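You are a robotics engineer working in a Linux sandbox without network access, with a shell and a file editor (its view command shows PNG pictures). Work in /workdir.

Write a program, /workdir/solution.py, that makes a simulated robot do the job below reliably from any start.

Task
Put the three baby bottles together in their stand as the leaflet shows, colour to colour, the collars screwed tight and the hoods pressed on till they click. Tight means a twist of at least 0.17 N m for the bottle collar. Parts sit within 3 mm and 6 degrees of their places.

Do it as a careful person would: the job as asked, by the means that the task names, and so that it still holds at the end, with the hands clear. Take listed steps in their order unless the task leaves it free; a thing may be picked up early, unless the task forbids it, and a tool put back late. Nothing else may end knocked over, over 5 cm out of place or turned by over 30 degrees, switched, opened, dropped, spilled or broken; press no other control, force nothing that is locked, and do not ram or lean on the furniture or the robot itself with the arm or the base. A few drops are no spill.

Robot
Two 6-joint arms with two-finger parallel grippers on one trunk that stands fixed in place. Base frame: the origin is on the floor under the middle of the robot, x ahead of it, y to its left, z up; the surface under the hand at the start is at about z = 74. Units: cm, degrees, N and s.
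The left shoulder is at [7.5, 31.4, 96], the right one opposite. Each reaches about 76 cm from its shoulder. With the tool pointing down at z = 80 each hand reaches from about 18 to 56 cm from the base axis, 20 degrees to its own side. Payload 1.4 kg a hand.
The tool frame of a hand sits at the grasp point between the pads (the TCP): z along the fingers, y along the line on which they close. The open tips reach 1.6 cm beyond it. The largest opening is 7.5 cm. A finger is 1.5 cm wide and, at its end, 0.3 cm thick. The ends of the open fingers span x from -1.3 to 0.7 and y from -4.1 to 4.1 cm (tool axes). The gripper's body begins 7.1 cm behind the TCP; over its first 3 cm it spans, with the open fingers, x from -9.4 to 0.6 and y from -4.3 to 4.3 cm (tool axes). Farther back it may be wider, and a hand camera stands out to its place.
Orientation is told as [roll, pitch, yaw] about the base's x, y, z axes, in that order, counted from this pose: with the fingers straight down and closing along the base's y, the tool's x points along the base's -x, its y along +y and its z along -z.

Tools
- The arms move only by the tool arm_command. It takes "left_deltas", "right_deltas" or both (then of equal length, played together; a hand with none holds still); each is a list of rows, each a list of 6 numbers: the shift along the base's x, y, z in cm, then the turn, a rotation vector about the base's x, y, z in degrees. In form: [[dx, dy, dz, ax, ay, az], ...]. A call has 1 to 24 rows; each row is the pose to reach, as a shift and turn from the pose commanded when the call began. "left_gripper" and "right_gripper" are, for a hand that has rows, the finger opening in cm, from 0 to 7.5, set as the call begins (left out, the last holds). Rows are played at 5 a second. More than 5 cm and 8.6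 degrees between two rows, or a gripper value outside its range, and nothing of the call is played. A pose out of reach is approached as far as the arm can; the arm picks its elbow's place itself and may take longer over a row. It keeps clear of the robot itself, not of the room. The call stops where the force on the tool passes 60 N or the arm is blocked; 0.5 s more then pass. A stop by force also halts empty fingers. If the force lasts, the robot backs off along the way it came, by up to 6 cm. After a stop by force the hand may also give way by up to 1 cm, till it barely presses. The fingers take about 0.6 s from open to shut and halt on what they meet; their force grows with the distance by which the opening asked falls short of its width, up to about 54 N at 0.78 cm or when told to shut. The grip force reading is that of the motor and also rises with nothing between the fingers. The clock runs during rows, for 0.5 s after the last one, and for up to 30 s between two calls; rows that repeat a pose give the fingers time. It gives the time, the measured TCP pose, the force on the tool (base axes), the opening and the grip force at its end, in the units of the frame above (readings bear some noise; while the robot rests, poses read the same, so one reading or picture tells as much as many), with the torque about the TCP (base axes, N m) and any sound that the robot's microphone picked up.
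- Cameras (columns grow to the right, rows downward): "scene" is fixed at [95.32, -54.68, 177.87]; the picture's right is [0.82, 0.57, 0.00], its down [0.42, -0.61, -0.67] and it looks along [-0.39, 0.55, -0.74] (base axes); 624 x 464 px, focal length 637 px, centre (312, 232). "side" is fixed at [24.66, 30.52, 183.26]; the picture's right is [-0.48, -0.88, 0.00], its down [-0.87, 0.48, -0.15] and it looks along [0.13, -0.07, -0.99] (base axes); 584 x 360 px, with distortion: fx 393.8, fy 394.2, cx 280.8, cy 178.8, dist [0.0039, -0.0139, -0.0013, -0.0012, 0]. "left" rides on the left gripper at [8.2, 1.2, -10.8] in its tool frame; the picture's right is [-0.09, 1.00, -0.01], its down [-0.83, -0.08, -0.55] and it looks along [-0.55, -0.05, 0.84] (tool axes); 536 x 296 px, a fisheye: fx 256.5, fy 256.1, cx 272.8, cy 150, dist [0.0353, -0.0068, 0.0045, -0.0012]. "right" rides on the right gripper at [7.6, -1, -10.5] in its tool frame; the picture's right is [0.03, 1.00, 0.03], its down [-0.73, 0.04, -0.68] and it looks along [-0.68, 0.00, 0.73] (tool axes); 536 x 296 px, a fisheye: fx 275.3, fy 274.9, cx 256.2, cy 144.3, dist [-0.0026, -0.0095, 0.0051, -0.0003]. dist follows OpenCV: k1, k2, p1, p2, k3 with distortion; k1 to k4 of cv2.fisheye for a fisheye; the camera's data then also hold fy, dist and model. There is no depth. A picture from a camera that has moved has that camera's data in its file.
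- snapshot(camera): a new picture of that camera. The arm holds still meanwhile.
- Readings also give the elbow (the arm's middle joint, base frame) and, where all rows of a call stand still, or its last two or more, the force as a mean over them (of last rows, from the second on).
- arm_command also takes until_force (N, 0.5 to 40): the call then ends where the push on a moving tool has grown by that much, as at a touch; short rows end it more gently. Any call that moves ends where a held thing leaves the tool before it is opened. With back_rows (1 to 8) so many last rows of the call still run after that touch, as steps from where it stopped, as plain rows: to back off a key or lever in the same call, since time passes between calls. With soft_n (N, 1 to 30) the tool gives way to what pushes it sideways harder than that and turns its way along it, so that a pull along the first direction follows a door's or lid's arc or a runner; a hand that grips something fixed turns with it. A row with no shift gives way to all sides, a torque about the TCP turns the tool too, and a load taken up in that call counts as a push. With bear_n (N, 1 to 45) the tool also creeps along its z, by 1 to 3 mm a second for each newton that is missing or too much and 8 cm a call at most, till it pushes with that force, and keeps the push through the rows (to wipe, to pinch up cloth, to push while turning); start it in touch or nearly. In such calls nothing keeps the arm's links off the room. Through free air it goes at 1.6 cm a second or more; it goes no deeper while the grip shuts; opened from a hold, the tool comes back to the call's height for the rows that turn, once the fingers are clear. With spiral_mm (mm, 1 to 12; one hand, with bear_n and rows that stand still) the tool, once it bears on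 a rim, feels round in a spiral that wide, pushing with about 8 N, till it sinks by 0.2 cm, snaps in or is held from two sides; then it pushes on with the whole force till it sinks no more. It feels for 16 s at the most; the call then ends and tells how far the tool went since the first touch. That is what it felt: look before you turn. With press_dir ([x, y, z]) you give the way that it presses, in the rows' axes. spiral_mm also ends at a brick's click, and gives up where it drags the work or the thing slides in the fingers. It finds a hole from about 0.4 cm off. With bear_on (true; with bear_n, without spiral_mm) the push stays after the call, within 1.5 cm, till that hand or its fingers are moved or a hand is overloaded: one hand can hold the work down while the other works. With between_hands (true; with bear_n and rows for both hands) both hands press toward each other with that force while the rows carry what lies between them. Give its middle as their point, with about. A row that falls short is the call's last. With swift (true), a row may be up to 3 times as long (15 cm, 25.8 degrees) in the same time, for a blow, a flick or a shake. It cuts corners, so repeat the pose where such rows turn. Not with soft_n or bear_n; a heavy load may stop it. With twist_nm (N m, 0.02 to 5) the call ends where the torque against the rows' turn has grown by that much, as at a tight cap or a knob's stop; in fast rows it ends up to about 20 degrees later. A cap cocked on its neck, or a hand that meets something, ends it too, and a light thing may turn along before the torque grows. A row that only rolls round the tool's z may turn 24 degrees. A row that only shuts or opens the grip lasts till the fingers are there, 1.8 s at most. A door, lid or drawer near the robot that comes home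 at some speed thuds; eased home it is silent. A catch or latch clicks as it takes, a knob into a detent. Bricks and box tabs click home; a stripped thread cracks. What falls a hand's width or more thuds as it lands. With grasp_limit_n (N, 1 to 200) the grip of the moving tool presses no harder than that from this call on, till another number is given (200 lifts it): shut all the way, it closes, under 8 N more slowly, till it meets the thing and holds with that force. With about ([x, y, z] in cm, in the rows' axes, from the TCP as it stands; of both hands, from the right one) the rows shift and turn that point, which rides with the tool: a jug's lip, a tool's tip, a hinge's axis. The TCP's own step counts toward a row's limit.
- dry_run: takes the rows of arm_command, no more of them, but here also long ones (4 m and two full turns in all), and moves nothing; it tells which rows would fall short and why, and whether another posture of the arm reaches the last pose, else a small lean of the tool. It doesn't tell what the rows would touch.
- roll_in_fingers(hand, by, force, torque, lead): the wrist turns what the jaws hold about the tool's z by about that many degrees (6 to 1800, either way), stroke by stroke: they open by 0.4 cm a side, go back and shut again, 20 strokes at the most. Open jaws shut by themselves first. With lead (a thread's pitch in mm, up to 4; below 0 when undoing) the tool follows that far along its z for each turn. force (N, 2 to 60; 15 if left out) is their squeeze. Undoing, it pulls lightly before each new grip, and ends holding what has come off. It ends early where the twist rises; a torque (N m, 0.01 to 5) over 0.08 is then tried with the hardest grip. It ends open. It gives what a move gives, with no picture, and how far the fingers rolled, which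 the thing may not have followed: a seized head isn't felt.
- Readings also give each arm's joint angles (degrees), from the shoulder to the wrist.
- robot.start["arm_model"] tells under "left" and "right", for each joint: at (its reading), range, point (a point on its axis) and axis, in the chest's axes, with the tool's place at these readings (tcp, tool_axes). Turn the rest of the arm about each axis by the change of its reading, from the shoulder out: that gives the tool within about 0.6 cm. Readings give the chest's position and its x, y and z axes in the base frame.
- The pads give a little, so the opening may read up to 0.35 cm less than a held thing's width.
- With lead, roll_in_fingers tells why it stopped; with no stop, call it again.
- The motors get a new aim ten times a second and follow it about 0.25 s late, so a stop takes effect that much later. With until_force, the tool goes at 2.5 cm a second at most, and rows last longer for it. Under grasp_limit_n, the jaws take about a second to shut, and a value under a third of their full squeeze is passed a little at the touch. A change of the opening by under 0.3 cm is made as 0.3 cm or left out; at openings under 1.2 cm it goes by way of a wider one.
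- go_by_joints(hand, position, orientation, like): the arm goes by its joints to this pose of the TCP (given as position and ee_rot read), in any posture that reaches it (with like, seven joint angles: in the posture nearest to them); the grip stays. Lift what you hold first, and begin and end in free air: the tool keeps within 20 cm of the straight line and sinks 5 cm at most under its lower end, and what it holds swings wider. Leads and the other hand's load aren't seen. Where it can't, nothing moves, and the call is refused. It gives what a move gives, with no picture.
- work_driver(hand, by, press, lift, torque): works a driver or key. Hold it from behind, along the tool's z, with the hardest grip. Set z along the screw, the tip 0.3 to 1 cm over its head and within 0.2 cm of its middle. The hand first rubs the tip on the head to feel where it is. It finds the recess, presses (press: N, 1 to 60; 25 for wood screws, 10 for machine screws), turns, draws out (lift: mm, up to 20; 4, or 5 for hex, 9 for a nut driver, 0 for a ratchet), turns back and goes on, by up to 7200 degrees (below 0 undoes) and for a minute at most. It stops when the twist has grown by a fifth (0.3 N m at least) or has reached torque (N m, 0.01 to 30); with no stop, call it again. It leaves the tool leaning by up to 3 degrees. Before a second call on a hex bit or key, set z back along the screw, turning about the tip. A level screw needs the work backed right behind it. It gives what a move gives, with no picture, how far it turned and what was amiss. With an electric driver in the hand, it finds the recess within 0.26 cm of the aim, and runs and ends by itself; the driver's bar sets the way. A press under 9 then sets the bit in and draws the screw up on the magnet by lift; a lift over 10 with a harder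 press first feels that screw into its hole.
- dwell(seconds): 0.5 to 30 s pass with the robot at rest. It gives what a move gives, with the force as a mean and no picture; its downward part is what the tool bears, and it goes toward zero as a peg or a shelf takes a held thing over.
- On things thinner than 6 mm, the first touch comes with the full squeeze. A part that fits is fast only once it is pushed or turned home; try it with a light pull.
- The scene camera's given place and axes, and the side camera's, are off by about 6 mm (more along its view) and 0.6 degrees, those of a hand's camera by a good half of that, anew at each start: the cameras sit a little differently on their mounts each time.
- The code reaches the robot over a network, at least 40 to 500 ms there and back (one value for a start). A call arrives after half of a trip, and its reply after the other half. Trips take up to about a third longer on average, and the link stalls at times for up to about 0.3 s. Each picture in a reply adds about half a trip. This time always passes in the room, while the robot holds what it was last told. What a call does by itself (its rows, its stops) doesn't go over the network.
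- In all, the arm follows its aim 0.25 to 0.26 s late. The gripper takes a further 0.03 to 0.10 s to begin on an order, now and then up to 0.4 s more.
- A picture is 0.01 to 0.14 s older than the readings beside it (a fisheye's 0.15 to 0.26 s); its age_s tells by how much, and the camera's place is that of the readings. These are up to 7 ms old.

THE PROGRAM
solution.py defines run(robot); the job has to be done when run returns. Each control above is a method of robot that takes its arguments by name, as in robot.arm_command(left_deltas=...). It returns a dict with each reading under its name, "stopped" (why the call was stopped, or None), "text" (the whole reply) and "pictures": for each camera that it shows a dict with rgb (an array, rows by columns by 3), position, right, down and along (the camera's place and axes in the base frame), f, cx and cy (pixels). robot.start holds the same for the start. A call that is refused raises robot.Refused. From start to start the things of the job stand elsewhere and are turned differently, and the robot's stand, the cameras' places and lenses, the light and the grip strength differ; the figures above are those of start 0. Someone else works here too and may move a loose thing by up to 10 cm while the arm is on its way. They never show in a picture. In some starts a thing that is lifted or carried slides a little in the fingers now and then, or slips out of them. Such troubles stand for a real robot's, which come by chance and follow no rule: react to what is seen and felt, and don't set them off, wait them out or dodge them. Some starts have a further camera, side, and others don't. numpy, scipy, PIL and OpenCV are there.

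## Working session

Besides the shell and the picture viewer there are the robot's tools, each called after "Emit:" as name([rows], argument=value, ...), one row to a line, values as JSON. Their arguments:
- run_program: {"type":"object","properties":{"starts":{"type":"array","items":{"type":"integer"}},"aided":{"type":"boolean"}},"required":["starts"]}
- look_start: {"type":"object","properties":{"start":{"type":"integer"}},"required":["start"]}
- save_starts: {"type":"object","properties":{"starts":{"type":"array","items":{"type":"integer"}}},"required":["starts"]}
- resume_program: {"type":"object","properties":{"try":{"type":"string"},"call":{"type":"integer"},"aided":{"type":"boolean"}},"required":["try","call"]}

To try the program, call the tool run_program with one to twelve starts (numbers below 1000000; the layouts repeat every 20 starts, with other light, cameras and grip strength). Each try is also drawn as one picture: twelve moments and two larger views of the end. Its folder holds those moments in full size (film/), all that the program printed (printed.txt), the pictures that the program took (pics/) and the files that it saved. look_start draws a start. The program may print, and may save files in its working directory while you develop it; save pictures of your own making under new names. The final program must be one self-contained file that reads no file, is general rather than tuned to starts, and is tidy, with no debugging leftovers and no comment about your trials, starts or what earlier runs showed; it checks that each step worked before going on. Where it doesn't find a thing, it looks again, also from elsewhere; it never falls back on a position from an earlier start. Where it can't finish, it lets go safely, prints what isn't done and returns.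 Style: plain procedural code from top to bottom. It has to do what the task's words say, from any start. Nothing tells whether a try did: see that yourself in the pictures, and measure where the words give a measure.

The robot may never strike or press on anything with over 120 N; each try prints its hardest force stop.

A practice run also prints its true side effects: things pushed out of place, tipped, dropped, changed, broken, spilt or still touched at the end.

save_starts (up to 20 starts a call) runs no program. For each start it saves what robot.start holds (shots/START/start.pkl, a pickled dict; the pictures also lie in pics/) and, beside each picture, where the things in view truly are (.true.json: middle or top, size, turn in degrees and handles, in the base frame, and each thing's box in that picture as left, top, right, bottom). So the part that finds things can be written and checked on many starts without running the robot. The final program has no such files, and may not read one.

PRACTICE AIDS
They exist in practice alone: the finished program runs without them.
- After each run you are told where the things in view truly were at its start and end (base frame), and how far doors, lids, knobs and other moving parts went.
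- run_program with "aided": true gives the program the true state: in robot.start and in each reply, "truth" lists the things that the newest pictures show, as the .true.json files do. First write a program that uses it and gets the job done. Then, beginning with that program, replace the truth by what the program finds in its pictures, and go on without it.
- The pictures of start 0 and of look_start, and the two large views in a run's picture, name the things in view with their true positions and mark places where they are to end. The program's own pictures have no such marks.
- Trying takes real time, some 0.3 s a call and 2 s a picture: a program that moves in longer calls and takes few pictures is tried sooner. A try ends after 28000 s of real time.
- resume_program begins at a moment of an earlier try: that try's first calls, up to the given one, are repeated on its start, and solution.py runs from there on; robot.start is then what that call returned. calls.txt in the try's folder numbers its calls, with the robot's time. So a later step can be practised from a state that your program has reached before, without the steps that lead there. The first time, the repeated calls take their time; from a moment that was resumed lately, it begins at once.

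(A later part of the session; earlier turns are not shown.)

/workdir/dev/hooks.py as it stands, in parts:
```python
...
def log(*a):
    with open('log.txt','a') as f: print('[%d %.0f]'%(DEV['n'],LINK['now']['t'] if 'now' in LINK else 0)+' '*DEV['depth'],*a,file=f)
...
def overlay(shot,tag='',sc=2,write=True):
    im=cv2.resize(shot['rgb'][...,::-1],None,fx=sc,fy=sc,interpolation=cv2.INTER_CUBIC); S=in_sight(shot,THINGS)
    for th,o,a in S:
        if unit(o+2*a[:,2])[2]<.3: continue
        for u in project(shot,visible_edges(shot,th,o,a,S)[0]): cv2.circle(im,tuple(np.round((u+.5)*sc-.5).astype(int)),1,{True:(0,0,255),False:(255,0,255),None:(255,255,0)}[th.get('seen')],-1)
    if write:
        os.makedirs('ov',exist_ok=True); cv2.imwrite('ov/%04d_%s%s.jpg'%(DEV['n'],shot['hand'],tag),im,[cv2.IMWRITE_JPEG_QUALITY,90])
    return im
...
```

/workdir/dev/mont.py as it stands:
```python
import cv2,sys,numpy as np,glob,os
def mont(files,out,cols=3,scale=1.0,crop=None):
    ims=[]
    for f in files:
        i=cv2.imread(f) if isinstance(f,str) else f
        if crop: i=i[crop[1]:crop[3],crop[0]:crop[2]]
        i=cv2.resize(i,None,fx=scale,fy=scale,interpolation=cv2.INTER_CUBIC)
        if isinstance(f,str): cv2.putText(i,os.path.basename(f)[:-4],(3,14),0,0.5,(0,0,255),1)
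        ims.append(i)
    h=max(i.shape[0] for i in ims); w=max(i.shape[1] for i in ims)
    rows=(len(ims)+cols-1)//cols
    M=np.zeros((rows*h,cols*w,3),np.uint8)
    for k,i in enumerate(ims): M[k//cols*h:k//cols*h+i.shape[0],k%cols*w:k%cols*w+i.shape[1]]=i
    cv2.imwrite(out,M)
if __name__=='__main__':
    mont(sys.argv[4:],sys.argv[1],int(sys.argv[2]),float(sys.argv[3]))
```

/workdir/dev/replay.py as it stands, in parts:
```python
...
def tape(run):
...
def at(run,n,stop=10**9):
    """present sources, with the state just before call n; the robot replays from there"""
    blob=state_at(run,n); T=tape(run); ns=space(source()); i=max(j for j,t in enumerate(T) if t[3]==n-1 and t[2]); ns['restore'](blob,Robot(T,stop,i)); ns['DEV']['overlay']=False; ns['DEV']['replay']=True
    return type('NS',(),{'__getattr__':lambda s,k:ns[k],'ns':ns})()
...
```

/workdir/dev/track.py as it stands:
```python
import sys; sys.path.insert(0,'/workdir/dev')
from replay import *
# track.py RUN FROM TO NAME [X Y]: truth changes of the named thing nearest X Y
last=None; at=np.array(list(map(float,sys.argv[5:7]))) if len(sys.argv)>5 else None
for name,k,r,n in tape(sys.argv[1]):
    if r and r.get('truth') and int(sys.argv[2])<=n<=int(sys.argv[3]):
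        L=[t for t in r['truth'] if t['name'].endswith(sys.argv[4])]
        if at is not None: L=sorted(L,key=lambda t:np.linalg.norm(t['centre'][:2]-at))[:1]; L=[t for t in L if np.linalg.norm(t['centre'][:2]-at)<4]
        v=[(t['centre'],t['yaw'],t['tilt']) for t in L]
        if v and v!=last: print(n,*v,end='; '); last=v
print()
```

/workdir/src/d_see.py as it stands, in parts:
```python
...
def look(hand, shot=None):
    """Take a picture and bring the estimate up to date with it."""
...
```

Emit:
run_program(starts=[2,3,4,5,6,7,9,10,11,14], aided=true)

```text
start 2: the program ran to its end; ended at 272 s after 262 calls; force stops 0; side effects: latex teat is still touched; picture: runs/027_start2/film.png
truly, at the start (base frame, cm): bottle stand middle [44.4, 17.1, 75.0], turned -93.0 degrees; vented baby bottle middle [43.1, 51.1, 79.4], turned -141.0 degrees; vent tube middle [60.4, 44.5, 79.7], turned 140.0 degrees; latex teat middle [32.7, -5.5, 75.2], turned -101.0 degrees; vented baby bottle middle [46.5, 42.1, 79.4], turned -100.0 degrees; vent tube middle [57.9, 57.2, 79.7], turned -99.0 degrees; latex teat middle [36.3, -11.9, 75.2], turned -92.0 degrees; vented baby bottle middle [31.9, 29.2, 79.4], turned -94.0 degrees; vent tube middle [59.1, 50.9, 79.7], turned 144.0 degrees; latex teat middle [30.4, -18.3, 75.2], turned -74.0 degrees; bottle collar middle [44.8, -8.7, 74.3], turned -76.0 degrees; bottle hood middle [56.5, -5.1, 75.7], turned -107.0 degrees; bottle collar middle [45.8, -1.6, 74.3], turned -121.0 degrees; bottle hood middle [52.3, -21.5, 75.7], turned -86.0 degrees; bottle collar middle [41.2, -24.6, 74.3], turned -55.0 degrees; bottle hood middle [57.2, 7.0, 75.7], turned -92.0 degrees
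truly, at the end (base frame, cm): bottle stand middle [44.4, 17.1, 75.0], turned -93.0 degrees; vented baby bottle middle [44.7, 25.6, 80.2], turned -177.0 degrees; vent tube middle [44.6, 25.6, 82.7], turned 120.0 degrees; latex teat middle [44.5, 25.6, 88.4], turned -52.0 degrees; vented baby bottle middle [44.3, 17.1, 80.2], turned -166.0 degrees; vent tube middle [44.2, 17.1, 82.7], turned -147.0 degrees; latex teat middle [38.5, -3.7, 92.6], turned -85.0 degrees; vented baby bottle middle [43.9, 8.7, 80.2], turned -137.0 degrees; vent tube middle [44.0, 8.6, 82.7], turned 96.0 degrees; latex teat middle [30.4, -18.3, 75.2], turned -74.0 degrees; bottle collar middle [44.8, -8.7, 74.3], turned -76.0 degrees; bottle hood middle [56.5, -5.1, 75.7], turned -107.0 degrees; bottle collar middle [45.8, -1.6, 74.3], turned -121.0 degrees; bottle hood middle [52.3, -21.5, 75.7], turned -86.0 degrees; bottle collar middle [41.2, -24.6, 74.3], turned -55.0 degrees; bottle hood middle [57.2, 7.0, 75.7], turned -92.0 degrees

start 3: the program ran to its end; ended at 805 s after 649 calls; force stops 0; side effects: none; picture: runs/027_start3/film.png
truly, at the start (base frame, cm): bottle stand middle [41.1, 20.5, 76.1], turned -100.0 degrees; vented baby bottle middle [35.4, 60.2, 80.5], turned -128.0 degrees; vent tube middle [46.2, 60.8, 80.8], turned -34.0 degrees; latex teat middle [30.0, 8.3, 76.3], turned -89.0 degrees; vented baby bottle middle [25.5, 32.8, 80.5], turned -102.0 degrees; vent tube middle [44.0, 54.7, 80.8], turned 63.0 degrees; latex teat middle [30.3, 2.3, 76.3], turned -123.0 degrees; vented baby bottle middle [22.1, 50.4, 80.5], turned -98.0 degrees; vent tube middle [41.7, 48.6, 80.8], turned -149.0 degrees; latex teat middle [31.4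, -18.3, 76.3], turned -79.0 degrees; bottle collar middle [38.4, -1.4, 75.4], turned -105.0 degrees; bottle hood middle [52.7, -14.2, 76.8], turned -63.0 degrees; bottle collar middle [44.3, -19.5, 75.4], turned -65.0 degrees; bottle hood middle [59.4, 4.1, 76.8], turned -85.0 degrees; bottle collar middle [41.2, -8.2, 75.4], turned -90.0 degrees; bottle hood middle [55.5, -4.3, 76.8], turned -77.0 degrees
truly, at the end (base frame, cm): bottle stand middle [41.1, 20.5, 76.1], turned -100.0 degrees; vented baby bottle middle [42.4, 28.8, 81.3], turned -112.0 degrees; vent tube middle [42.5, 28.8, 83.8], turned -7.0 degrees; latex teat middle [42.4, 28.8, 89.5], turned 20.0 degrees; vented baby bottle middle [40.9, 20.6, 81.3], turned -87.0 degrees; vent tube middle [41.0, 20.7, 83.8], turned 93.0 degrees; latex teat middle [41.0, 20.7, 89.5], turned -18.0 degrees; vented baby bottle middle [39.7, 12.0, 81.3], turned 155.0 degrees; vent tube middle [39.6, 12.0, 83.8], turned 101.0 degrees; latex teat middle [39.6, 12.0, 89.5], turned -83.0 degrees; bottle collar middle [42.4, 28.8, 87.1], turned -180.0 degrees; bottle hood middle [42.4, 28.8, 89.8], turned 9.0 degrees; bottle collar middle [40.9, 20.6, 87.1], turned -137.0 degrees; bottle hood middle [40.9, 20.6, 89.8], turned -73.0 degrees; bottle collar middle [39.7, 12.0, 87.5], turned -140.0 degrees; bottle hood middle [39.7, 12.0, 90.2], turned -70.0 degrees

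start 4: the program ran to its end; ended at 962 s after 775 calls; force stops 0; side effects: none; picture: runs/027_start4/film.png
truly, at the start (base frame, cm): bottle stand middle [45.9, 29.1, 76.1], turned -100.0 degrees; vented baby bottle middle [33.9, 59.2, 80.5], turned -103.0 degrees; vent tube middle [54.1, 50.0, 80.9], turned 22.0 degrees; latex teat middle [34.2, 16.6, 76.3], turned -125.0 degrees; vented baby bottle middle [29.8, 38.1, 80.5], turned -72.0 degrees; vent tube middle [49.8, 55.0, 80.9], turned 10.0 degrees; latex teat middle [32.9, 1.9, 76.3], turned -44.0 degrees; vented baby bottle middle [28.8, 54.0, 80.5], turned -58.0 degrees; vent tube middle [45.6, 59.9, 80.9], turned 132.0 degrees; latex teat middle [29.0, -5.3, 76.3], turned -58.0 degrees; bottle collar middle [43.4, -17.4, 75.5], turned -103.0 degrees; bottle hood middle [54.2, -16.8, 76.8], turned -85.0 degrees; bottle collar middle [43.6, -6.3, 75.5], turned -117.0 degrees; bottle hood middle [44.5, 3.0, 76.8], turned -68.0 degrees; bottle collar middle [38.3, -0.7, 75.5], turned -107.0 degrees; bottle hood middle [51.2, -3.0, 76.8], turned -90.0 degrees
truly, at the end (base frame, cm): bottle stand middle [45.9, 29.1, 76.1], turned -100.0 degrees; vented baby bottle middle [47.2, 37.5, 81.3], turned -114.0 degrees; vent tube middle [47.3, 37.6, 83.9], turned 43.0 degrees; latex teat middle [47.3, 37.6, 89.5], turned -40.0 degrees; vented baby bottle middle [45.8, 29.1, 81.3], turned -126.0 degrees; vent tube middle [45.9, 29.1, 83.9], turned -6.0 degrees; latex teat middle [45.8, 29.1, 89.5], turned 13.0 degrees; vented baby bottle middle [44.5, 20.9, 81.3], turned -177.0 degrees; vent tube middle [44.5, 20.9, 83.9], turned 56.0 degrees; latex teat middle [44.6, 20.9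, 89.5], turned -36.0 degrees; bottle collar middle [47.2, 37.5, 87.1], turned 144.0 degrees; bottle hood middle [47.2, 37.5, 89.8], turned -1.0 degrees; bottle collar middle [45.8, 29.1, 87.1], turned 121.0 degrees; bottle hood middle [45.8, 29.1, 89.8], turned -35.0 degrees; bottle collar middle [44.5, 20.9, 87.1], turned 0.0 degrees; bottle hood middle [44.5, 20.9, 89.8], turned -68.0 degrees

start 5: the program ran to its end; ended at 1062 s after 859 calls; force stops 0; side effects: none; picture: runs/027_start5/film.png
truly, at the start (base frame, cm): bottle stand middle [42.7, 12.9, 76.6], turned -99.0 degrees; vented baby bottle middle [36.3, 44.2, 81.0], turned -125.0 degrees; vent tube middle [49.9, 53.7, 81.3], turned -114.0 degrees; latex teat middle [29.6, 0.0, 76.8], turned -93.0 degrees; vented baby bottle middle [38.8, 55.6, 81.0], turned -76.0 degrees; vent tube middle [48.7, 47.3, 81.3], turned -27.0 degrees; latex teat middle [28.6, -6.9, 76.8], turned -118.0 degrees; vented baby bottle middle [36.3, 36.7, 81.0], turned -66.0 degrees; vent tube middle [47.5, 40.9, 81.3], turned -131.0 degrees; latex teat middle [28.9, -13.2, 76.8], turned -85.0 degrees; bottle collar middle [37.2, -24.4, 75.9], turned -88.0 degrees; bottle hood middle [62.4, -16.6, 77.3], turned -111.0 degrees; bottle collar middle [32.0, 7.0, 75.9], turned -111.0 degrees; bottle hood middle [39.7, -9.0, 77.3], turned -108.0 degrees; bottle collar middle [36.6, -14.3, 75.9], turned -76.0 degrees; bottle hood middle [52.6, -10.9, 77.3], turned -103.0 degrees
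truly, at the end (base frame, cm): bottle stand middle [42.3, 13.0, 76.6], turned -100.0 degrees; vented baby bottle middle [43.7, 21.3, 81.8], turned -146.0 degrees; vent tube middle [43.7, 21.3, 84.3], turned -107.0 degrees; latex teat middle [43.7, 21.3, 90.0], turned -5.0 degrees; vented baby bottle middle [42.2, 12.9, 81.8], turned -142.0 degrees; vent tube middle [42.3, 12.8, 84.3], turned -62.0 degrees; latex teat middle [42.3, 12.8, 90.0], turned -75.0 degrees; vented baby bottle middle [40.7, 4.6, 81.8], turned -150.0 degrees; vent tube middle [40.6, 4.7, 84.3], turned 158.0 degrees; latex teat middle [40.7, 4.7, 90.0], turned -77.0 degrees; bottle collar middle [43.7, 21.3, 87.6], turned -175.0 degrees; bottle hood middle [43.7, 21.3, 90.3], turned -29.0 degrees; bottle collar middle [42.2, 12.9, 87.6], turned 96.0 degrees; bottle hood middle [42.2, 12.9, 90.3], turned -83.0 degrees; bottle collar middle [40.7, 4.6, 87.6], turned 134.0 degrees; bottle hood middle [40.7, 4.6, 90.3], turned -98.0 degrees

start 6: the program ran to its end; ended at 247 s after 227 calls; force stops 0; side effects: latex teat is still touched; picture: runs/027_start6/film.png
truly, at the start (base frame, cm): bottle stand middle [47.7, 21.3, 75.2], turned -129.0 degrees; vented baby bottle middle [31.7, 62.1, 79.6], turned -59.0 degrees; vent tube middle [53.9, 52.7, 79.9], turned -24.0 degrees; latex teat middle [56.6, -2.6, 75.4], turned -65.0 degrees; vented baby bottle middle [35.3, 30.9, 79.6], turned -72.0 degrees; vent tube middle [46.6, 41.9, 79.9], turned -157.0 degrees; latex teat middle [31.4, 0.1, 75.4], turned -81.0 degrees; vented baby bottle middle [30.0, 48.9, 79.6], turned -81.0 degrees; vent tube middle [50.3, 47.3, 79.9], turned -79.0 degrees; latex teat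 middle [49.3, -3.4, 75.4], turned -116.0 degrees; bottle collar middle [42.6, -8.8, 74.5], turned -79.0 degrees; bottle hood middle [51.1, -18.5, 75.9], turned -123.0 degrees; bottle collar middle [38.7, -0.4, 74.5], turned -88.0 degrees; bottle hood middle [34.5, -6.8, 75.9], turned -108.0 degrees; bottle collar middle [42.1, -21.0, 74.5], turned -44.0 degrees; bottle hood middle [33.9, -17.8, 75.9], turned -82.0 degrees
truly, at the end (base frame, cm): bottle stand middle [47.7, 21.3, 75.2], turned -129.0 degrees; vented baby bottle middle [53.0, 27.8, 80.4], turned -113.0 degrees; vent tube middle [53.0, 27.7, 82.9], turned -53.0 degrees; latex teat middle [56.6, -2.6, 75.4], turned -65.0 degrees; vented baby bottle middle [47.6, 21.2, 80.4], turned -116.0 degrees; vent tube middle [47.6, 21.1, 82.9], turned 174.0 degrees; latex teat middle [52.7, 27.6, 89.5], turned -32.0 degrees; vented baby bottle middle [42.3, 14.8, 80.4], turned -97.0 degrees; vent tube middle [42.4, 14.7, 82.9], turned -124.0 degrees; latex teat middle [49.3, -3.4, 75.4], turned -116.0 degrees; bottle collar middle [42.6, -8.8, 74.5], turned -79.0 degrees; bottle hood middle [51.1, -18.5, 75.9], turned -123.0 degrees; bottle collar middle [38.7, -0.4, 74.5], turned -88.0 degrees; bottle hood middle [34.5, -6.8, 75.9], turned -108.0 degrees; bottle collar middle [42.1, -21.0, 74.5], turned -44.0 degrees; bottle hood middle [33.9, -17.8, 75.9], turned -82.0 degrees

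start 7: the program ran to its end; ended at 280 s after 257 calls; force stops 0; side effects: latex teat is still touched; picture: runs/027_start7/film.png
truly, at the start (base frame, cm): bottle stand middle [48.4, 19.2, 75.0], turned -103.0 degrees; vented baby bottle middle [31.3, 35.3, 79.4], turned -99.0 degrees; vent tube middle [54.2, 59.2, 79.8], turned 159.0 degrees; latex teat middle [26.3, 6.2, 75.2], turned -95.0 degrees; vented baby bottle middle [32.1, 46.7, 79.4], turned -99.0 degrees; vent tube middle [49.2, 47.1, 79.8], turned 91.0 degrees; latex teat middle [26.7, -9.3, 75.2], turned -50.0 degrees; vented baby bottle middle [30.0, 61.6, 79.4], turned -43.0 degrees; vent tube middle [51.7, 53.2, 79.8], turned -176.0 degrees; latex teat middle [26.4, -14.8, 75.2], turned -99.0 degrees; bottle collar middle [39.5, -21.2, 74.4], turned -95.0 degrees; bottle hood middle [40.0, -2.7, 75.8], turned -91.0 degrees; bottle collar middle [37.3, 6.3, 74.4], turned -120.0 degrees; bottle hood middle [55.7, -7.4, 75.8], turned -89.0 degrees; bottle collar middle [39.1, -10.6, 74.4], turned -92.0 degrees; bottle hood middle [57.6, 6.1, 75.8], turned -58.0 degrees
truly, at the end (base frame, cm): bottle stand middle [48.4, 19.2, 75.0], turned -103.0 degrees; vented baby bottle middle [50.2, 27.7, 80.2], turned -113.0 degrees; vent tube middle [50.4, 27.7, 82.8], turned 126.0 degrees; latex teat middle [50.5, 27.7, 89.1], turned -48.0 degrees; vented baby bottle middle [48.5, 19.3, 80.2], turned -146.0 degrees; vent tube middle [48.6, 19.2, 82.8], turned 56.0 degrees; latex teat middle [26.7, -9.3, 75.2], turned -50.0 degrees; vented baby bottle middle [46.6, 11.0, 80.2], turned -150.0 degrees; vent tube middle [46.7, 10.9, 82.8], turned 133.0 degrees; latex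 teat middle [26.4, -14.8, 75.2], turned -99.0 degrees; bottle collar middle [39.5, -21.2, 74.4], turned -95.0 degrees; bottle hood middle [40.0, -2.7, 75.8], turned -91.0 degrees; bottle collar middle [37.3, 6.3, 74.4], turned -120.0 degrees; bottle hood middle [55.7, -7.4, 75.8], turned -89.0 degrees; bottle collar middle [39.1, -10.6, 74.4], turned -92.0 degrees; bottle hood middle [57.6, 6.1, 75.8], turned -58.0 degrees

start 9: the program ran to its end; ended at 1015 s after 765 calls; force stops 0; side effects: green hood on the floor; picture: runs/027_start9/film.png
truly, at the start (base frame, cm): bottle stand middle [47.2, 15.3, 76.4], turned -116.0 degrees; vented baby bottle middle [33.5, 40.8, 80.8], turned -119.0 degrees; vent tube middle [51.6, 51.2, 81.1], turned -134.0 degrees; latex teat middle [27.6, -2.5, 76.6], turned -84.0 degrees; vented baby bottle middle [32.3, 50.3, 80.8], turned -51.0 degrees; vent tube middle [46.7, 39.2, 81.1], turned 19.0 degrees; latex teat middle [54.1, -0.1, 76.6], turned -75.0 degrees; vented baby bottle middle [33.3, 60.1, 80.8], turned -79.0 degrees; vent tube middle [49.2, 45.2, 81.1], turned -40.0 degrees; latex teat middle [56.4, -13.9, 76.6], turned -118.0 degrees; bottle collar middle [30.1, 6.9, 75.7], turned -90.0 degrees; bottle hood middle [33.8, -14.1, 77.1], turned -116.0 degrees; bottle collar middle [43.2, -8.6, 75.7], turned -71.0 degrees; bottle hood middle [33.9, -5.1, 77.1], turned -100.0 degrees; bottle collar middle [41.4, -26.6, 75.7], turned -119.0 degrees; bottle hood middle [41.1, -2.8, 77.1], turned -66.0 degrees
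truly, at the end (base frame, cm): bottle stand middle [47.1, 15.4, 76.4], turned -116.0 degrees; vented baby bottle middle [59.1, 19.0, 78.7], turned -104.0 degrees; vent tube middle [52.0, 20.2, 78.4], turned 174.0 degrees; latex teat middle [44.7, 26.1, 76.6], turned -13.0 degrees; vented baby bottle middle [47.0, 15.4, 81.6], turned -178.0 degrees; vent tube middle [47.0, 15.3, 84.1], turned -19.0 degrees; latex teat middle [47.0, 15.3, 89.8], turned -109.0 degrees; vented baby bottle middle [43.3, 7.9, 81.6], turned 170.0 degrees; vent tube middle [43.3, 7.9, 84.1], turned -87.0 degrees; latex teat middle [43.3, 7.9, 89.8], turned -73.0 degrees; bottle collar middle [50.3, 23.3, 77.8], turned -105.0 degrees; bottle hood middle [-30.1, 28.2, 3.0], turned 176.0 degrees; bottle collar middle [47.0, 15.4, 87.4], turned 120.0 degrees; bottle hood middle [47.0, 15.4, 90.1], turned -114.0 degrees; bottle collar middle [43.3, 7.9, 87.4], turned 129.0 degrees; bottle hood middle [43.3, 7.9, 90.1], turned -53.0 degrees

start 10: the program ran to its end; ended at 305 s after 257 calls; force stops 0; side effects: latex teat is still touched; picture: runs/027_start10/film.png
truly, at the start (base frame, cm): bottle stand middle [39.7, 22.9, 76.0], turned -105.0 degrees; vented baby bottle middle [22.0, 61.9, 80.4], turned -106.0 degrees; vent tube middle [52.2, 62.5, 80.7], turned -152.0 degrees; latex teat middle [27.3, 1.0, 76.2], turned -65.0 degrees; vented baby bottle middle [24.4, 52.3, 80.4], turned -84.0 degrees; vent tube middle [48.7, 57.1, 80.7], turned -162.0 degrees; latex teat middle [28.3, -12.3, 76.2], turned -76.0 degrees; vented baby bottle middle [30.8, 42.2, 80.4], turned -46.0 degrees; vent tube middle [45.1, 51.6, 80.7], turned 166.0 degrees; latex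 teat middle [38.9, 4.5, 76.2], turned -104.0 degrees; bottle collar middle [43.0, -14.9, 75.3], turned -64.0 degrees; bottle hood middle [50.6, -3.6, 76.7], turned -97.0 degrees; bottle collar middle [41.2, -3.7, 75.3], turned -57.0 degrees; bottle hood middle [34.1, -17.8, 76.7], turned -110.0 degrees; bottle collar middle [28.0, 13.8, 75.3], turned -62.0 degrees; bottle hood middle [58.5, -9.6, 76.7], turned -60.0 degrees
truly, at the end (base frame, cm): bottle stand middle [39.7, 22.9, 76.0], turned -105.0 degrees; vented baby bottle middle [41.8, 31.1, 81.2], turned -168.0 degrees; vent tube middle [41.8, 31.1, 83.7], turned 174.0 degrees; latex teat middle [41.7, 31.1, 89.4], turned -11.0 degrees; vented baby bottle middle [39.7, 22.9, 81.2], turned -146.0 degrees; vent tube middle [39.8, 22.8, 83.7], turned 154.0 degrees; latex teat middle [37.8, 14.5, 91.3], turned -40.0 degrees; vented baby bottle middle [37.5, 14.6, 81.2], turned -132.0 degrees; vent tube middle [37.7, 14.5, 83.7], turned 113.0 degrees; latex teat middle [39.7, 22.9, 89.4], turned -79.0 degrees; bottle collar middle [43.0, -14.9, 75.3], turned -64.0 degrees; bottle hood middle [50.6, -3.6, 76.7], turned -97.0 degrees; bottle collar middle [41.2, -3.7, 75.3], turned -57.0 degrees; bottle hood middle [34.1, -17.8, 76.7], turned -110.0 degrees; bottle collar middle [28.0, 13.8, 75.3], turned -62.0 degrees; bottle hood middle [58.5, -9.6, 76.7], turned -60.0 degrees

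start 11: the program ran to its end; ended at 1267 s after 867 calls; force stops 0; side effects: none; picture: runs/027_start11/film.png
truly, at the start (base frame, cm): bottle stand middle [49.7, 20.5, 75.3], turned -80.0 degrees; vented baby bottle middle [41.0, 68.7, 79.7], turned -103.0 degrees; vent tube middle [54.8, 61.8, 80.1], turned -22.0 degrees; latex teat middle [32.4, -0.2, 75.5], turned -62.0 degrees; vented baby bottle middle [31.1, 35.8, 79.7], turned -83.0 degrees; vent tube middle [53.3, 48.9, 80.1], turned -76.0 degrees; latex teat middle [36.0, -11.3, 75.5], turned -101.0 degrees; vented baby bottle middle [35.0, 50.5, 79.7], turned -79.0 degrees; vent tube middle [54.0, 55.3, 80.1], turned 146.0 degrees; latex teat middle [42.4, 2.4, 75.5], turned -113.0 degrees; bottle collar middle [45.0, -7.3, 74.7], turned -91.0 degrees; bottle hood middle [33.6, -22.2, 76.1], turned -93.0 degrees; bottle collar middle [42.7, -20.7, 74.7], turned -114.0 degrees; bottle hood middle [56.9, -5.1, 76.1], turned -67.0 degrees; bottle collar middle [32.6, 12.2, 74.7], turned -104.0 degrees; bottle hood middle [52.4, -12.1, 76.1], turned -89.0 degrees
truly, at the end (base frame, cm): bottle stand middle [49.6, 20.5, 75.3], turned -80.0 degrees; vented baby bottle middle [48.0, 28.9, 80.5], turned -138.0 degrees; vent tube middle [48.1, 28.8, 83.1], turned -39.0 degrees; latex teat middle [48.1, 28.8, 88.7], turned 0.0 degrees; vented baby bottle middle [49.7, 20.6, 80.5], turned -95.0 degrees; vent tube middle [49.7, 20.7, 83.1], turned -85.0 degrees; latex teat middle [51.0, 12.3, 88.7], turned -48.0 degrees; vented baby bottle middle [51.1, 12.2, 80.5], turned -117.0 degrees; vent tube middle [51.0, 12.3, 83.1], turned 116.0 degrees; latex teat middle [49.7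, 20.7, 88.7], turned -66.0 degrees; bottle collar middle [48.0, 28.9, 86.3], turned 146.0 degrees; bottle hood middle [48.0, 28.9, 89.0], turned -35.0 degrees; bottle collar middle [49.7, 20.6, 86.3], turned 144.0 degrees; bottle hood middle [49.7, 20.6, 89.0], turned -30.0 degrees; bottle collar middle [51.1, 12.2, 86.3], turned 106.0 degrees; bottle hood middle [51.1, 12.2, 89.0], turned -51.0 degrees

start 14: the program ran to its end; ended at 424 s after 322 calls; force stops 0; side effects: none; picture: runs/027_start14/film.png
truly, at the start (base frame, cm): bottle stand middle [51.5, 17.5, 76.5], turned -144.0 degrees; vented baby bottle middle [35.7, 49.1, 80.9], turned -93.0 degrees; vent tube middle [53.2, 56.0, 81.2], turned 155.0 degrees; latex teat middle [27.3, -5.8, 76.7], turned -101.0 degrees; vented baby bottle middle [40.1, 59.6, 80.9], turned -142.0 degrees; vent tube middle [52.3, 43.0, 81.2], turned 7.0 degrees; latex teat middle [28.4, -15.0, 76.7], turned -64.0 degrees; vented baby bottle middle [33.3, 25.1, 80.9], turned -46.0 degrees; vent tube middle [52.7, 49.5, 81.2], turned -70.0 degrees; latex teat middle [50.7, -20.4, 76.7], turned -91.0 degrees; bottle collar middle [38.4, -19.8, 75.8], turned -79.0 degrees; bottle hood middle [60.6, -6.0, 77.2], turned -77.0 degrees; bottle collar middle [39.0, -4.7, 75.8], turned -81.0 degrees; bottle hood middle [48.8, -4.9, 77.2], turned -96.0 degrees; bottle collar middle [37.6, -12.0, 75.8], turned -69.0 degrees; bottle hood middle [31.1, -24.6, 77.2], turned -135.0 degrees
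truly, at the end (base frame, cm): bottle stand middle [51.5, 17.5, 76.5], turned -144.0 degrees; vented baby bottle middle [58.3, 22.5, 81.7], turned -134.0 degrees; vent tube middle [58.4, 22.5, 84.2], turned 119.0 degrees; latex teat middle [58.4, 22.5, 89.9], turned -53.0 degrees; vented baby bottle middle [51.5, 17.6, 81.7], turned 178.0 degrees; vent tube middle [51.6, 17.6, 84.2], turned -22.0 degrees; latex teat middle [51.6, 17.5, 89.9], turned -17.0 degrees; vented baby bottle middle [44.6, 12.4, 81.7], turned -90.0 degrees; vent tube middle [44.6, 12.4, 84.2], turned -120.0 degrees; latex teat middle [29.2, -5.8, 76.7], turned -60.0 degrees; bottle collar middle [38.4, -19.8, 75.8], turned -79.0 degrees; bottle hood middle [60.6, -6.0, 77.2], turned -77.0 degrees; bottle collar middle [39.0, -4.7, 75.8], turned -81.0 degrees; bottle hood middle [48.8, -4.9, 77.2], turned -96.0 degrees; bottle collar middle [37.6, -12.0, 75.8], turned -69.0 degrees; bottle hood middle [31.1, -24.6, 77.2], turned -135.0 degrees
```

```bash
cd /workdir; cat > dev/sum.sh <<'E'
#!/bin/bash
# sum.sh RUN: troubles per start
for d in $(ls -dv /workdir/runs/$(printf %03d $1)_start*); do echo "== ${d##*/}"; grep "TROUBLE\|MOVED\|DONE\|heard\|REFUSED\|FALLEN\|Error\|NOTE" $d/log.txt | grep -v "heard: snap'\]" | sed 's/; the commanded pose is now the measured one//; s/truetilt/tt/' | cut -c1-${2:-170} | head -${3:-8}; done
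E
bash dev/sum.sh 27
```

```text
== 027_start2
[253 265]   TROUBLE stopped in row 4 (left hand): the held thing left the tool ttea at [ 36.24 -11.79   3.88] tilt 0.7 err [ 0.04 -0.01 -0.12] tt 1 inhand [0.47 0.   2.22
[257 268]   TROUBLE stopped in row 3 (left hand): the held thing left the tool ttea at [ 35.33 -10.56   9.  ] tilt 1.3 err [0.05 0.   0.  ] tt 1 inhand [0.5 0.  2.2] 14.5
[261 272]   TROUBLE stopped in row 5 (left hand): the held thing left the tool ttea at [38.49 -3.71 17.38] tilt 1.9 err [ 0.03 -0.06 -0.02] tt 1 inhand [0.51 0.   2.19] 1
== 027_start3
[366 446]   TROUBLE the yellow collar is not where it was ycol at [ 44.23 -19.57   0.01] tilt 0.2 err [ 5.53 -3.07  0.06] tt 0
[372 457] MOVED ycol [ 44.23 -19.57   0.01] -> [36.8, -15.4, 75.4] 0
[527 662]    TROUBLE the pink collar is not between the jaws pcol at [39.45 12.02 13.42] tilt 0.1 err [0.05 0.12 0.77] tt 15
[644 797]   TROUBLE the pink hood does not sit in its place phoo at [39.7  12.1  13.37] tilt 1.1 err [ 0.03  0.06 -0.01] tt 0
[649 805] DONE real 1244
== 027_start4
[92 109]    TROUBLE the jaws did not shut on the pink bottle pbot at [28.79 54.12 -0.01] tilt 0.1 err [-0.1   0.1  -0.01] tt 0
[775 962] DONE real 1583
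== 027_start5
[859 1062] DONE real 1754
== 027_start6
[224 246]   TROUBLE the left hand cannot reach a pose ttea at [52.92 27.73 14.27] tilt 9.2 err [-0.08  0.12  0.14] tt 8 inhand [0.09 0.02 2.19] 4.6
[225 246]   TROUBLE the tan teat cannot go to its place in this grip ttea at [52.92 27.73 14.26] tilt 9.1 err [-0.08  0.12  0.14] tt 8 inhand [0.09 0.02 2.19] 4.8
[226 246]   TROUBLE the tan teat cannot go to its place in this grip ttea at [52.92 27.73 14.26] tilt 9.1 err [-0.08  0.12  0.14] tt 8 inhand [0.09 0.01 2.19] 4.8
== 027_start7
[238 264]   TROUBLE stopped in row 1 (left hand): the held thing left the tool ttea at [26.12  6.39  6.35] tilt 0.4 err [-0.09  0.09  0.05] tt 0 inhand [0.11 0.03 2.15] 9
[246 272]   TROUBLE stopped in row 1 (left hand): the held thing left the tool ttea at [50.34 27.74 13.99] tilt 0.6 err [-0.08 -0.06  0.09] tt 0 inhand [0.14 0.03 2.13] 9
[256 280]   TROUBLE stopped in row 1 (left hand): the held thing left the tool ttea at [50.37 27.7  13.95] tilt 0.9 err [-0.16 -0.    0.05] tt 1 inhand [0.2  0.05 2.21] 9
== 027_start9
[45 70]   TROUBLE the green bottle is not in the jaws as it was gbot at [33.5  40.47  6.13] tilt 1.5 err [ 0.05 -0.07 -0.18] tt 1 inhand [ 1.08 -0.27  8.64] 9.6
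[79 103]   TROUBLE the green bottle does not sit in its place gbot at [50.87 22.96  0.78] tilt 0.0 err [-7.33  3.46  2.58] tt 117
[184 225]   TROUBLE the green vent does not sit in its place gven at [50.92 22.94 13.  ] tilt 0.0 err [-1.18  0.74  3.7 ] tt 1
[277 330]   TROUBLE the tan teat does not sit in its place ttea at [50.96 23.01 13.17] tilt 0.0 err [ 6.26 -3.09 13.17] tt 0
[311 371]   TROUBLE stopped in row 1 (left hand): the held thing left the tool ttea at [47.1  15.35 13.34] tilt 0.2 err [-0.21  0.05  0.04] tt 3 inhand [0.6  0.03 2.03] 2
[398 481]    TROUBLE the jaws did not shut on the green collar gcol at [50.9  23.04  9.78] tilt 0.0 err [ 0.5  -0.16  7.73] tt 42
[694 925]     !! arm_command ['heard: thud, thud']
[695 927]      !! arm_command ['heard: thud']
== 027_start10
[238 288]   TROUBLE stopped in row 2 (left hand): the held thing left the tool ttea at [ 28.01 -11.83   7.66] tilt 1.3 err [-0.06  0.14  0.06] tt 1 inhand [0.3  0.01 2.18
[252 301]   TROUBLE stopped in row 1 (left hand): the held thing left the tool ttea at [37.87 14.56 13.86] tilt 1.2 err [-0.07  0.18  0.26] tt 1 inhand [0.4  0.04 2.06] 1
[256 305]   TROUBLE stopped in row 3 (left hand): the held thing left the tool ttea at [37.74 14.63 15.32] tilt 0.2 err [-0.05  0.13  0.22] tt 0 inhand [0.39 0.04 2.09] 1
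== 027_start11
[187 250]   TROUBLE the pink vent is not where it was pven at [54.01 55.33  9.97] tilt 0.1 err [ 0.01  0.03 -0.13] tt 0
[194 262]   TROUBLE the pink vent is not where it was pven at [54.01 55.33  9.97] tilt 0.1 err [ 0.01  0.03 -0.13] tt 0
[267 357]    TROUBLE the left jaws do not come to rest ttea at [42.43  2.4  -0.  ] tilt 0.0 err [ 0.04 -0.1  -0.  ] tt 0
[867 1267] DONE real 2099
== 027_start14
[302 382]   TROUBLE stopped in row 3 (left hand): the held thing left the tool ttea at [29.2  -5.9   3.89] tilt 0.8 err [ 0.01 -0.13  3.89] tt 0 inhand [0.27 0.01 2.59] 1
[310 398]   TROUBLE the tan teat is not where it was ttea at [29.28 -5.88  3.9 ] tilt 0.0 err [ 0.08 -0.08  3.9 ] tt 0
[317 414]   TROUBLE the tan teat is not where it was ttea at [29.28 -5.88  3.9 ] tilt 0.0 err [ 0.08 -0.08  3.9 ] tt 0
```

```bash
cd /workdir && cat > dev/ov.py <<'E'
import sys; sys.path.insert(0,'/workdir/dev')
from replay import *
# ov.py RUN:N ... : overlays of those looks with the present sources -> tmp/m.jpg
ims=[]
for a in sys.argv[1:]:
    run,n=a.split(':'); n=int(n); s=at(run,n); h=[t for t in tape(run) if t[3]==n][0][1]['camera']
    im=s.overlay(s.look(h),sc=1.5,write=False); cv2.putText(im,a,(3,14),0,.5,(0,0,255),1); ims.append(im)
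mont(ims,'/workdir/tmp/m.jpg',2)
E
cat > dev/lg.sh <<'E'
#!/bin/bash
# lg.sh RUN/START FROM TO [WIDTH]
awk -v a=$2 -v b=$3 '{n=substr($1,2)+0} n>=a&&n<=b' /workdir/runs/$(printf %03d ${1%/*})_start${1#*/}/log.txt | sed 's/truetilt/tt/g; s/; the commanded pose is now the measured one//; s/  */ /g' | cut -c1-${4:-200}
E
bash dev/lg.sh 27/9 38 79; python3 dev/track.py 27/9 40 80 bottle | cut -c1-100; python3 dev/ov.py 27/9:43 27/9:45 27/9:48 27/11:187
```

```text
[39 64] look l tsta:100 gbot:70 gven:94 ybot:88 yven:64 pbot:95 pven:64
[39 64] take_hold left gbot 0.38 0.17 
[41 66] look l tsta:100 gbot:77 ybot:79 pbot:88
[43 68] look l tsta:99 gbot:46 ybot:78 pbot:90 | gbot at [33.52 40.9 -0.15] tilt 0.7 err [ 0.06 0.16 -0.15] tt 1 inhand [ 1.17 -0.12 8.71] 10.3
[43 68] -> gbot at [33.52 40.9 -0.15] tilt 0.7 err [ 0.06 0.16 -0.15] tt 1 inhand [ 1.17 -0.12 8.71] 10.3 left tcp [33.18 40.87 8.63] F [-1.2, -1.2, 2.7] M [-0.01, 0.03, 0.06] w 4.62 g 19.9
[45 70] look l tsta:100 gbot:X37 gven:90 ybot:84 pbot:92 | gbot at [33.38 40.58 6.04] tilt 1.0 err [ 0.04 -0.03 -0.26] tt 1 inhand [ 1.17 -0.12 8.71] 10.3
[45 70] TROUBLE the green bottle is not in the jaws as it was gbot at [33.5 40.47 6.13] tilt 1.5 err [ 0.05 -0.07 -0.18] tt 1 inhand [ 1.08 -0.27 8.64] 9.6
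[46 70] look l tsta:99 gbot:61 gven:70 ybot:84 pbot:93 | gbot at [34.48 40.97 6.55] tilt 3.3 err [0.73 0.26 0.24] tt 1 inhand [-0.03 -0.18 8.43] 6.4
[46 70] fit_part bottle green real 71 cpu 4
[46 70] lower gbot green 
[48 74] look l tsta:93 gbot:47 yven:89 ttea:96 ttea:100 ycol:100 phoo:79 | gbot at [50.66 23.02 4.66] tilt 0.5 err [ 0.89 -0.13 0.16] tt 4 inhand [-0.05 -0.13 8.45] 6.7
[52 79] settle 0.25 4 [-0. 0.2 -0.73] [-0.13 -0.03 -0.43]
[54 80] look l tsta:100 gbot:56 yven:90 ttea:96 ttea:98 ycol:100 phoo:72 | gbot at [50.62 22.79 3.29] tilt 0.3 err [ 1.15 -0.19 -0.21] tt 3 inhand [-0.22 0. 8.91] 7.4
[59 85] settle 0.08 5 [-0.58 -0.1 -0.5 ] [-0.09 0.02 0.05]
[60 85] look l tsta:93 gbot:56 yven:89 ttea:94 ttea:98 ycol:100 phoo:70 | gbot at [51.17 22.94 3.95] tilt 1.0 err [ 1.17 -0.16 -0.15] tt 2 inhand [-0.21 0. 8.89] 7.4
[63 88] settle 0.08 3 [-0.02 0.05 0.17] [0.02 0.02 0.12]
[75 98] settle 0.11 12 [ 0.32 -0.04 0.93] [-0.12 0.05 0.17]
[76 100] -> gbot at [51.53 22.84 2.89] tilt 1.6 err [ 1.36 -0.24 -0.41] tt 6 inhand [-0.21 0. 8.89] 7.4 seat [50.9 22.95 0.78] left tcp [49.95 23.1 11.64] F [5.9, -1.2, 10.7] M [0.14, 0.3, 0.04] w 4.5
[77 102] check_seated gbot green 
[79 103] look l tsta:100 gbot:X15 yven:86 ttea:94 pven:88 ttea:98 ycol:93 phoo:88
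[79 103] TROUBLE the green bottle does not sit in its place gbot at [50.87 22.96 0.78] tilt 0.0 err [-7.33 3.46 2.58] tt 117
40 ([33.5, 40.8, 80.8], -119.0, 0) ([32.3, 50.3, 80.8], -51.0, 0) ([33.3, 60.1, 80.8], -79.0, 0); 42
```

View /workdir/tmp/m.jpg

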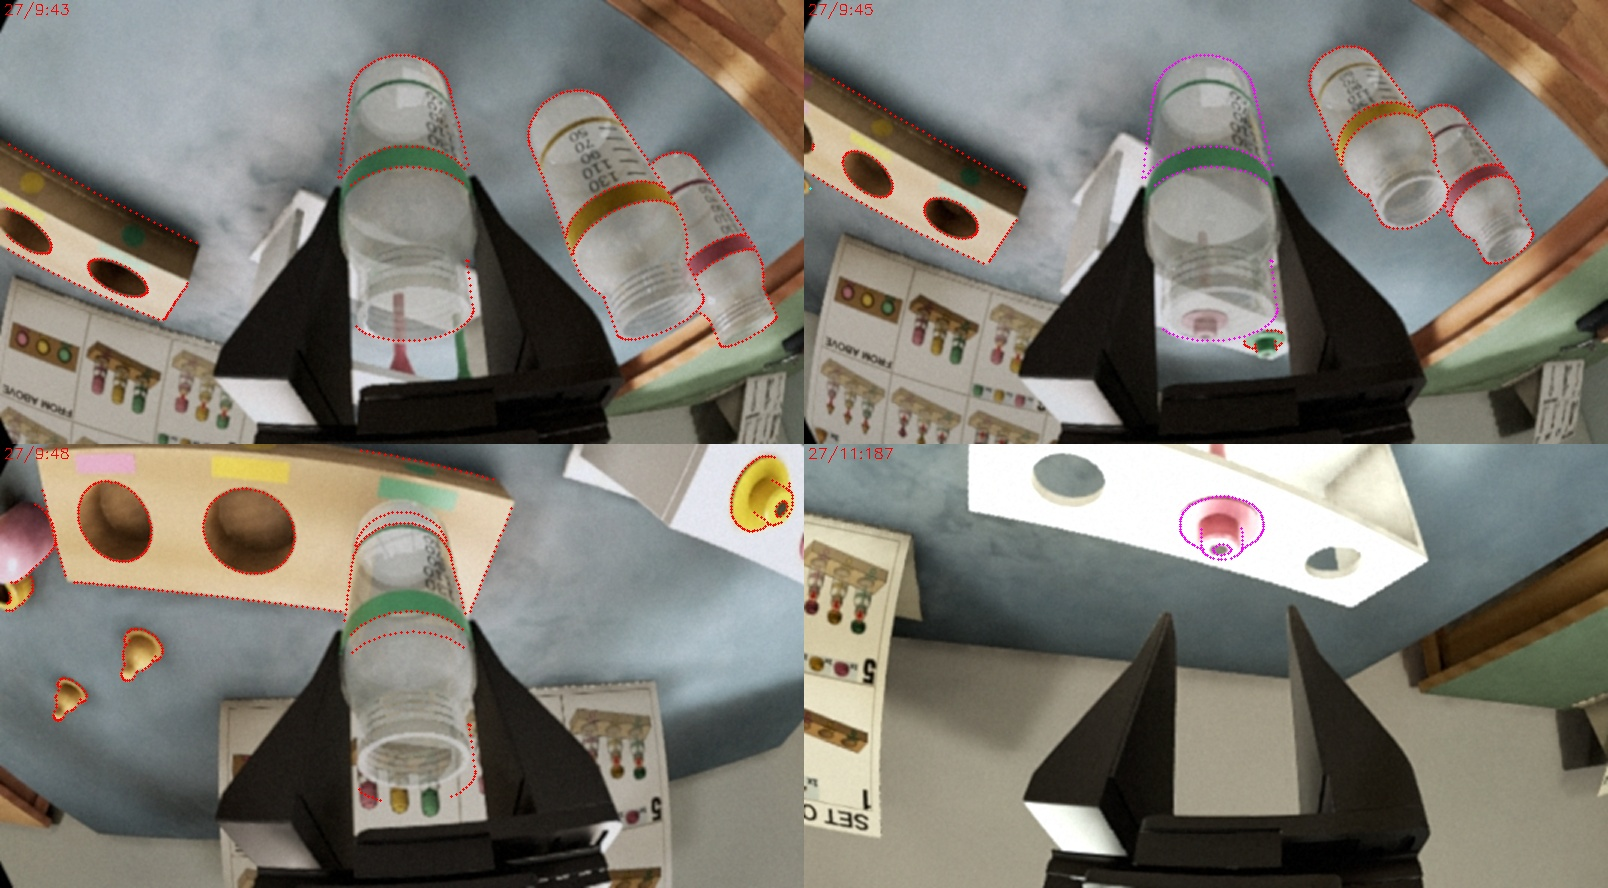

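```bash
cd /workdir && ls && wc -l src/*.py dev/*.py
```

```text
dev
pics
runs
shots
solution.py
src
start0
tmp
   109 src/a_head.py
   115 src/b_kin.py
   182 src/c_move.py
   461 src/d_see.py
   208 src/f_plan.py
   358 src/g_work.py
    14 dev/aimdata.py
    63 dev/base1.py
     8 dev/calls.py
    17 dev/ck.py
    39 dev/fake.py
    71 dev/gt.py
   100 dev/hooks.py
    16 dev/mont.py
     8 dev/ov.py
    51 dev/replay.py
    48 dev/run_truth.py
    13 dev/stair.py
    11 dev/track.py
    23 dev/unwrap.py
    97 dev/vis0.py
  2012 total
```

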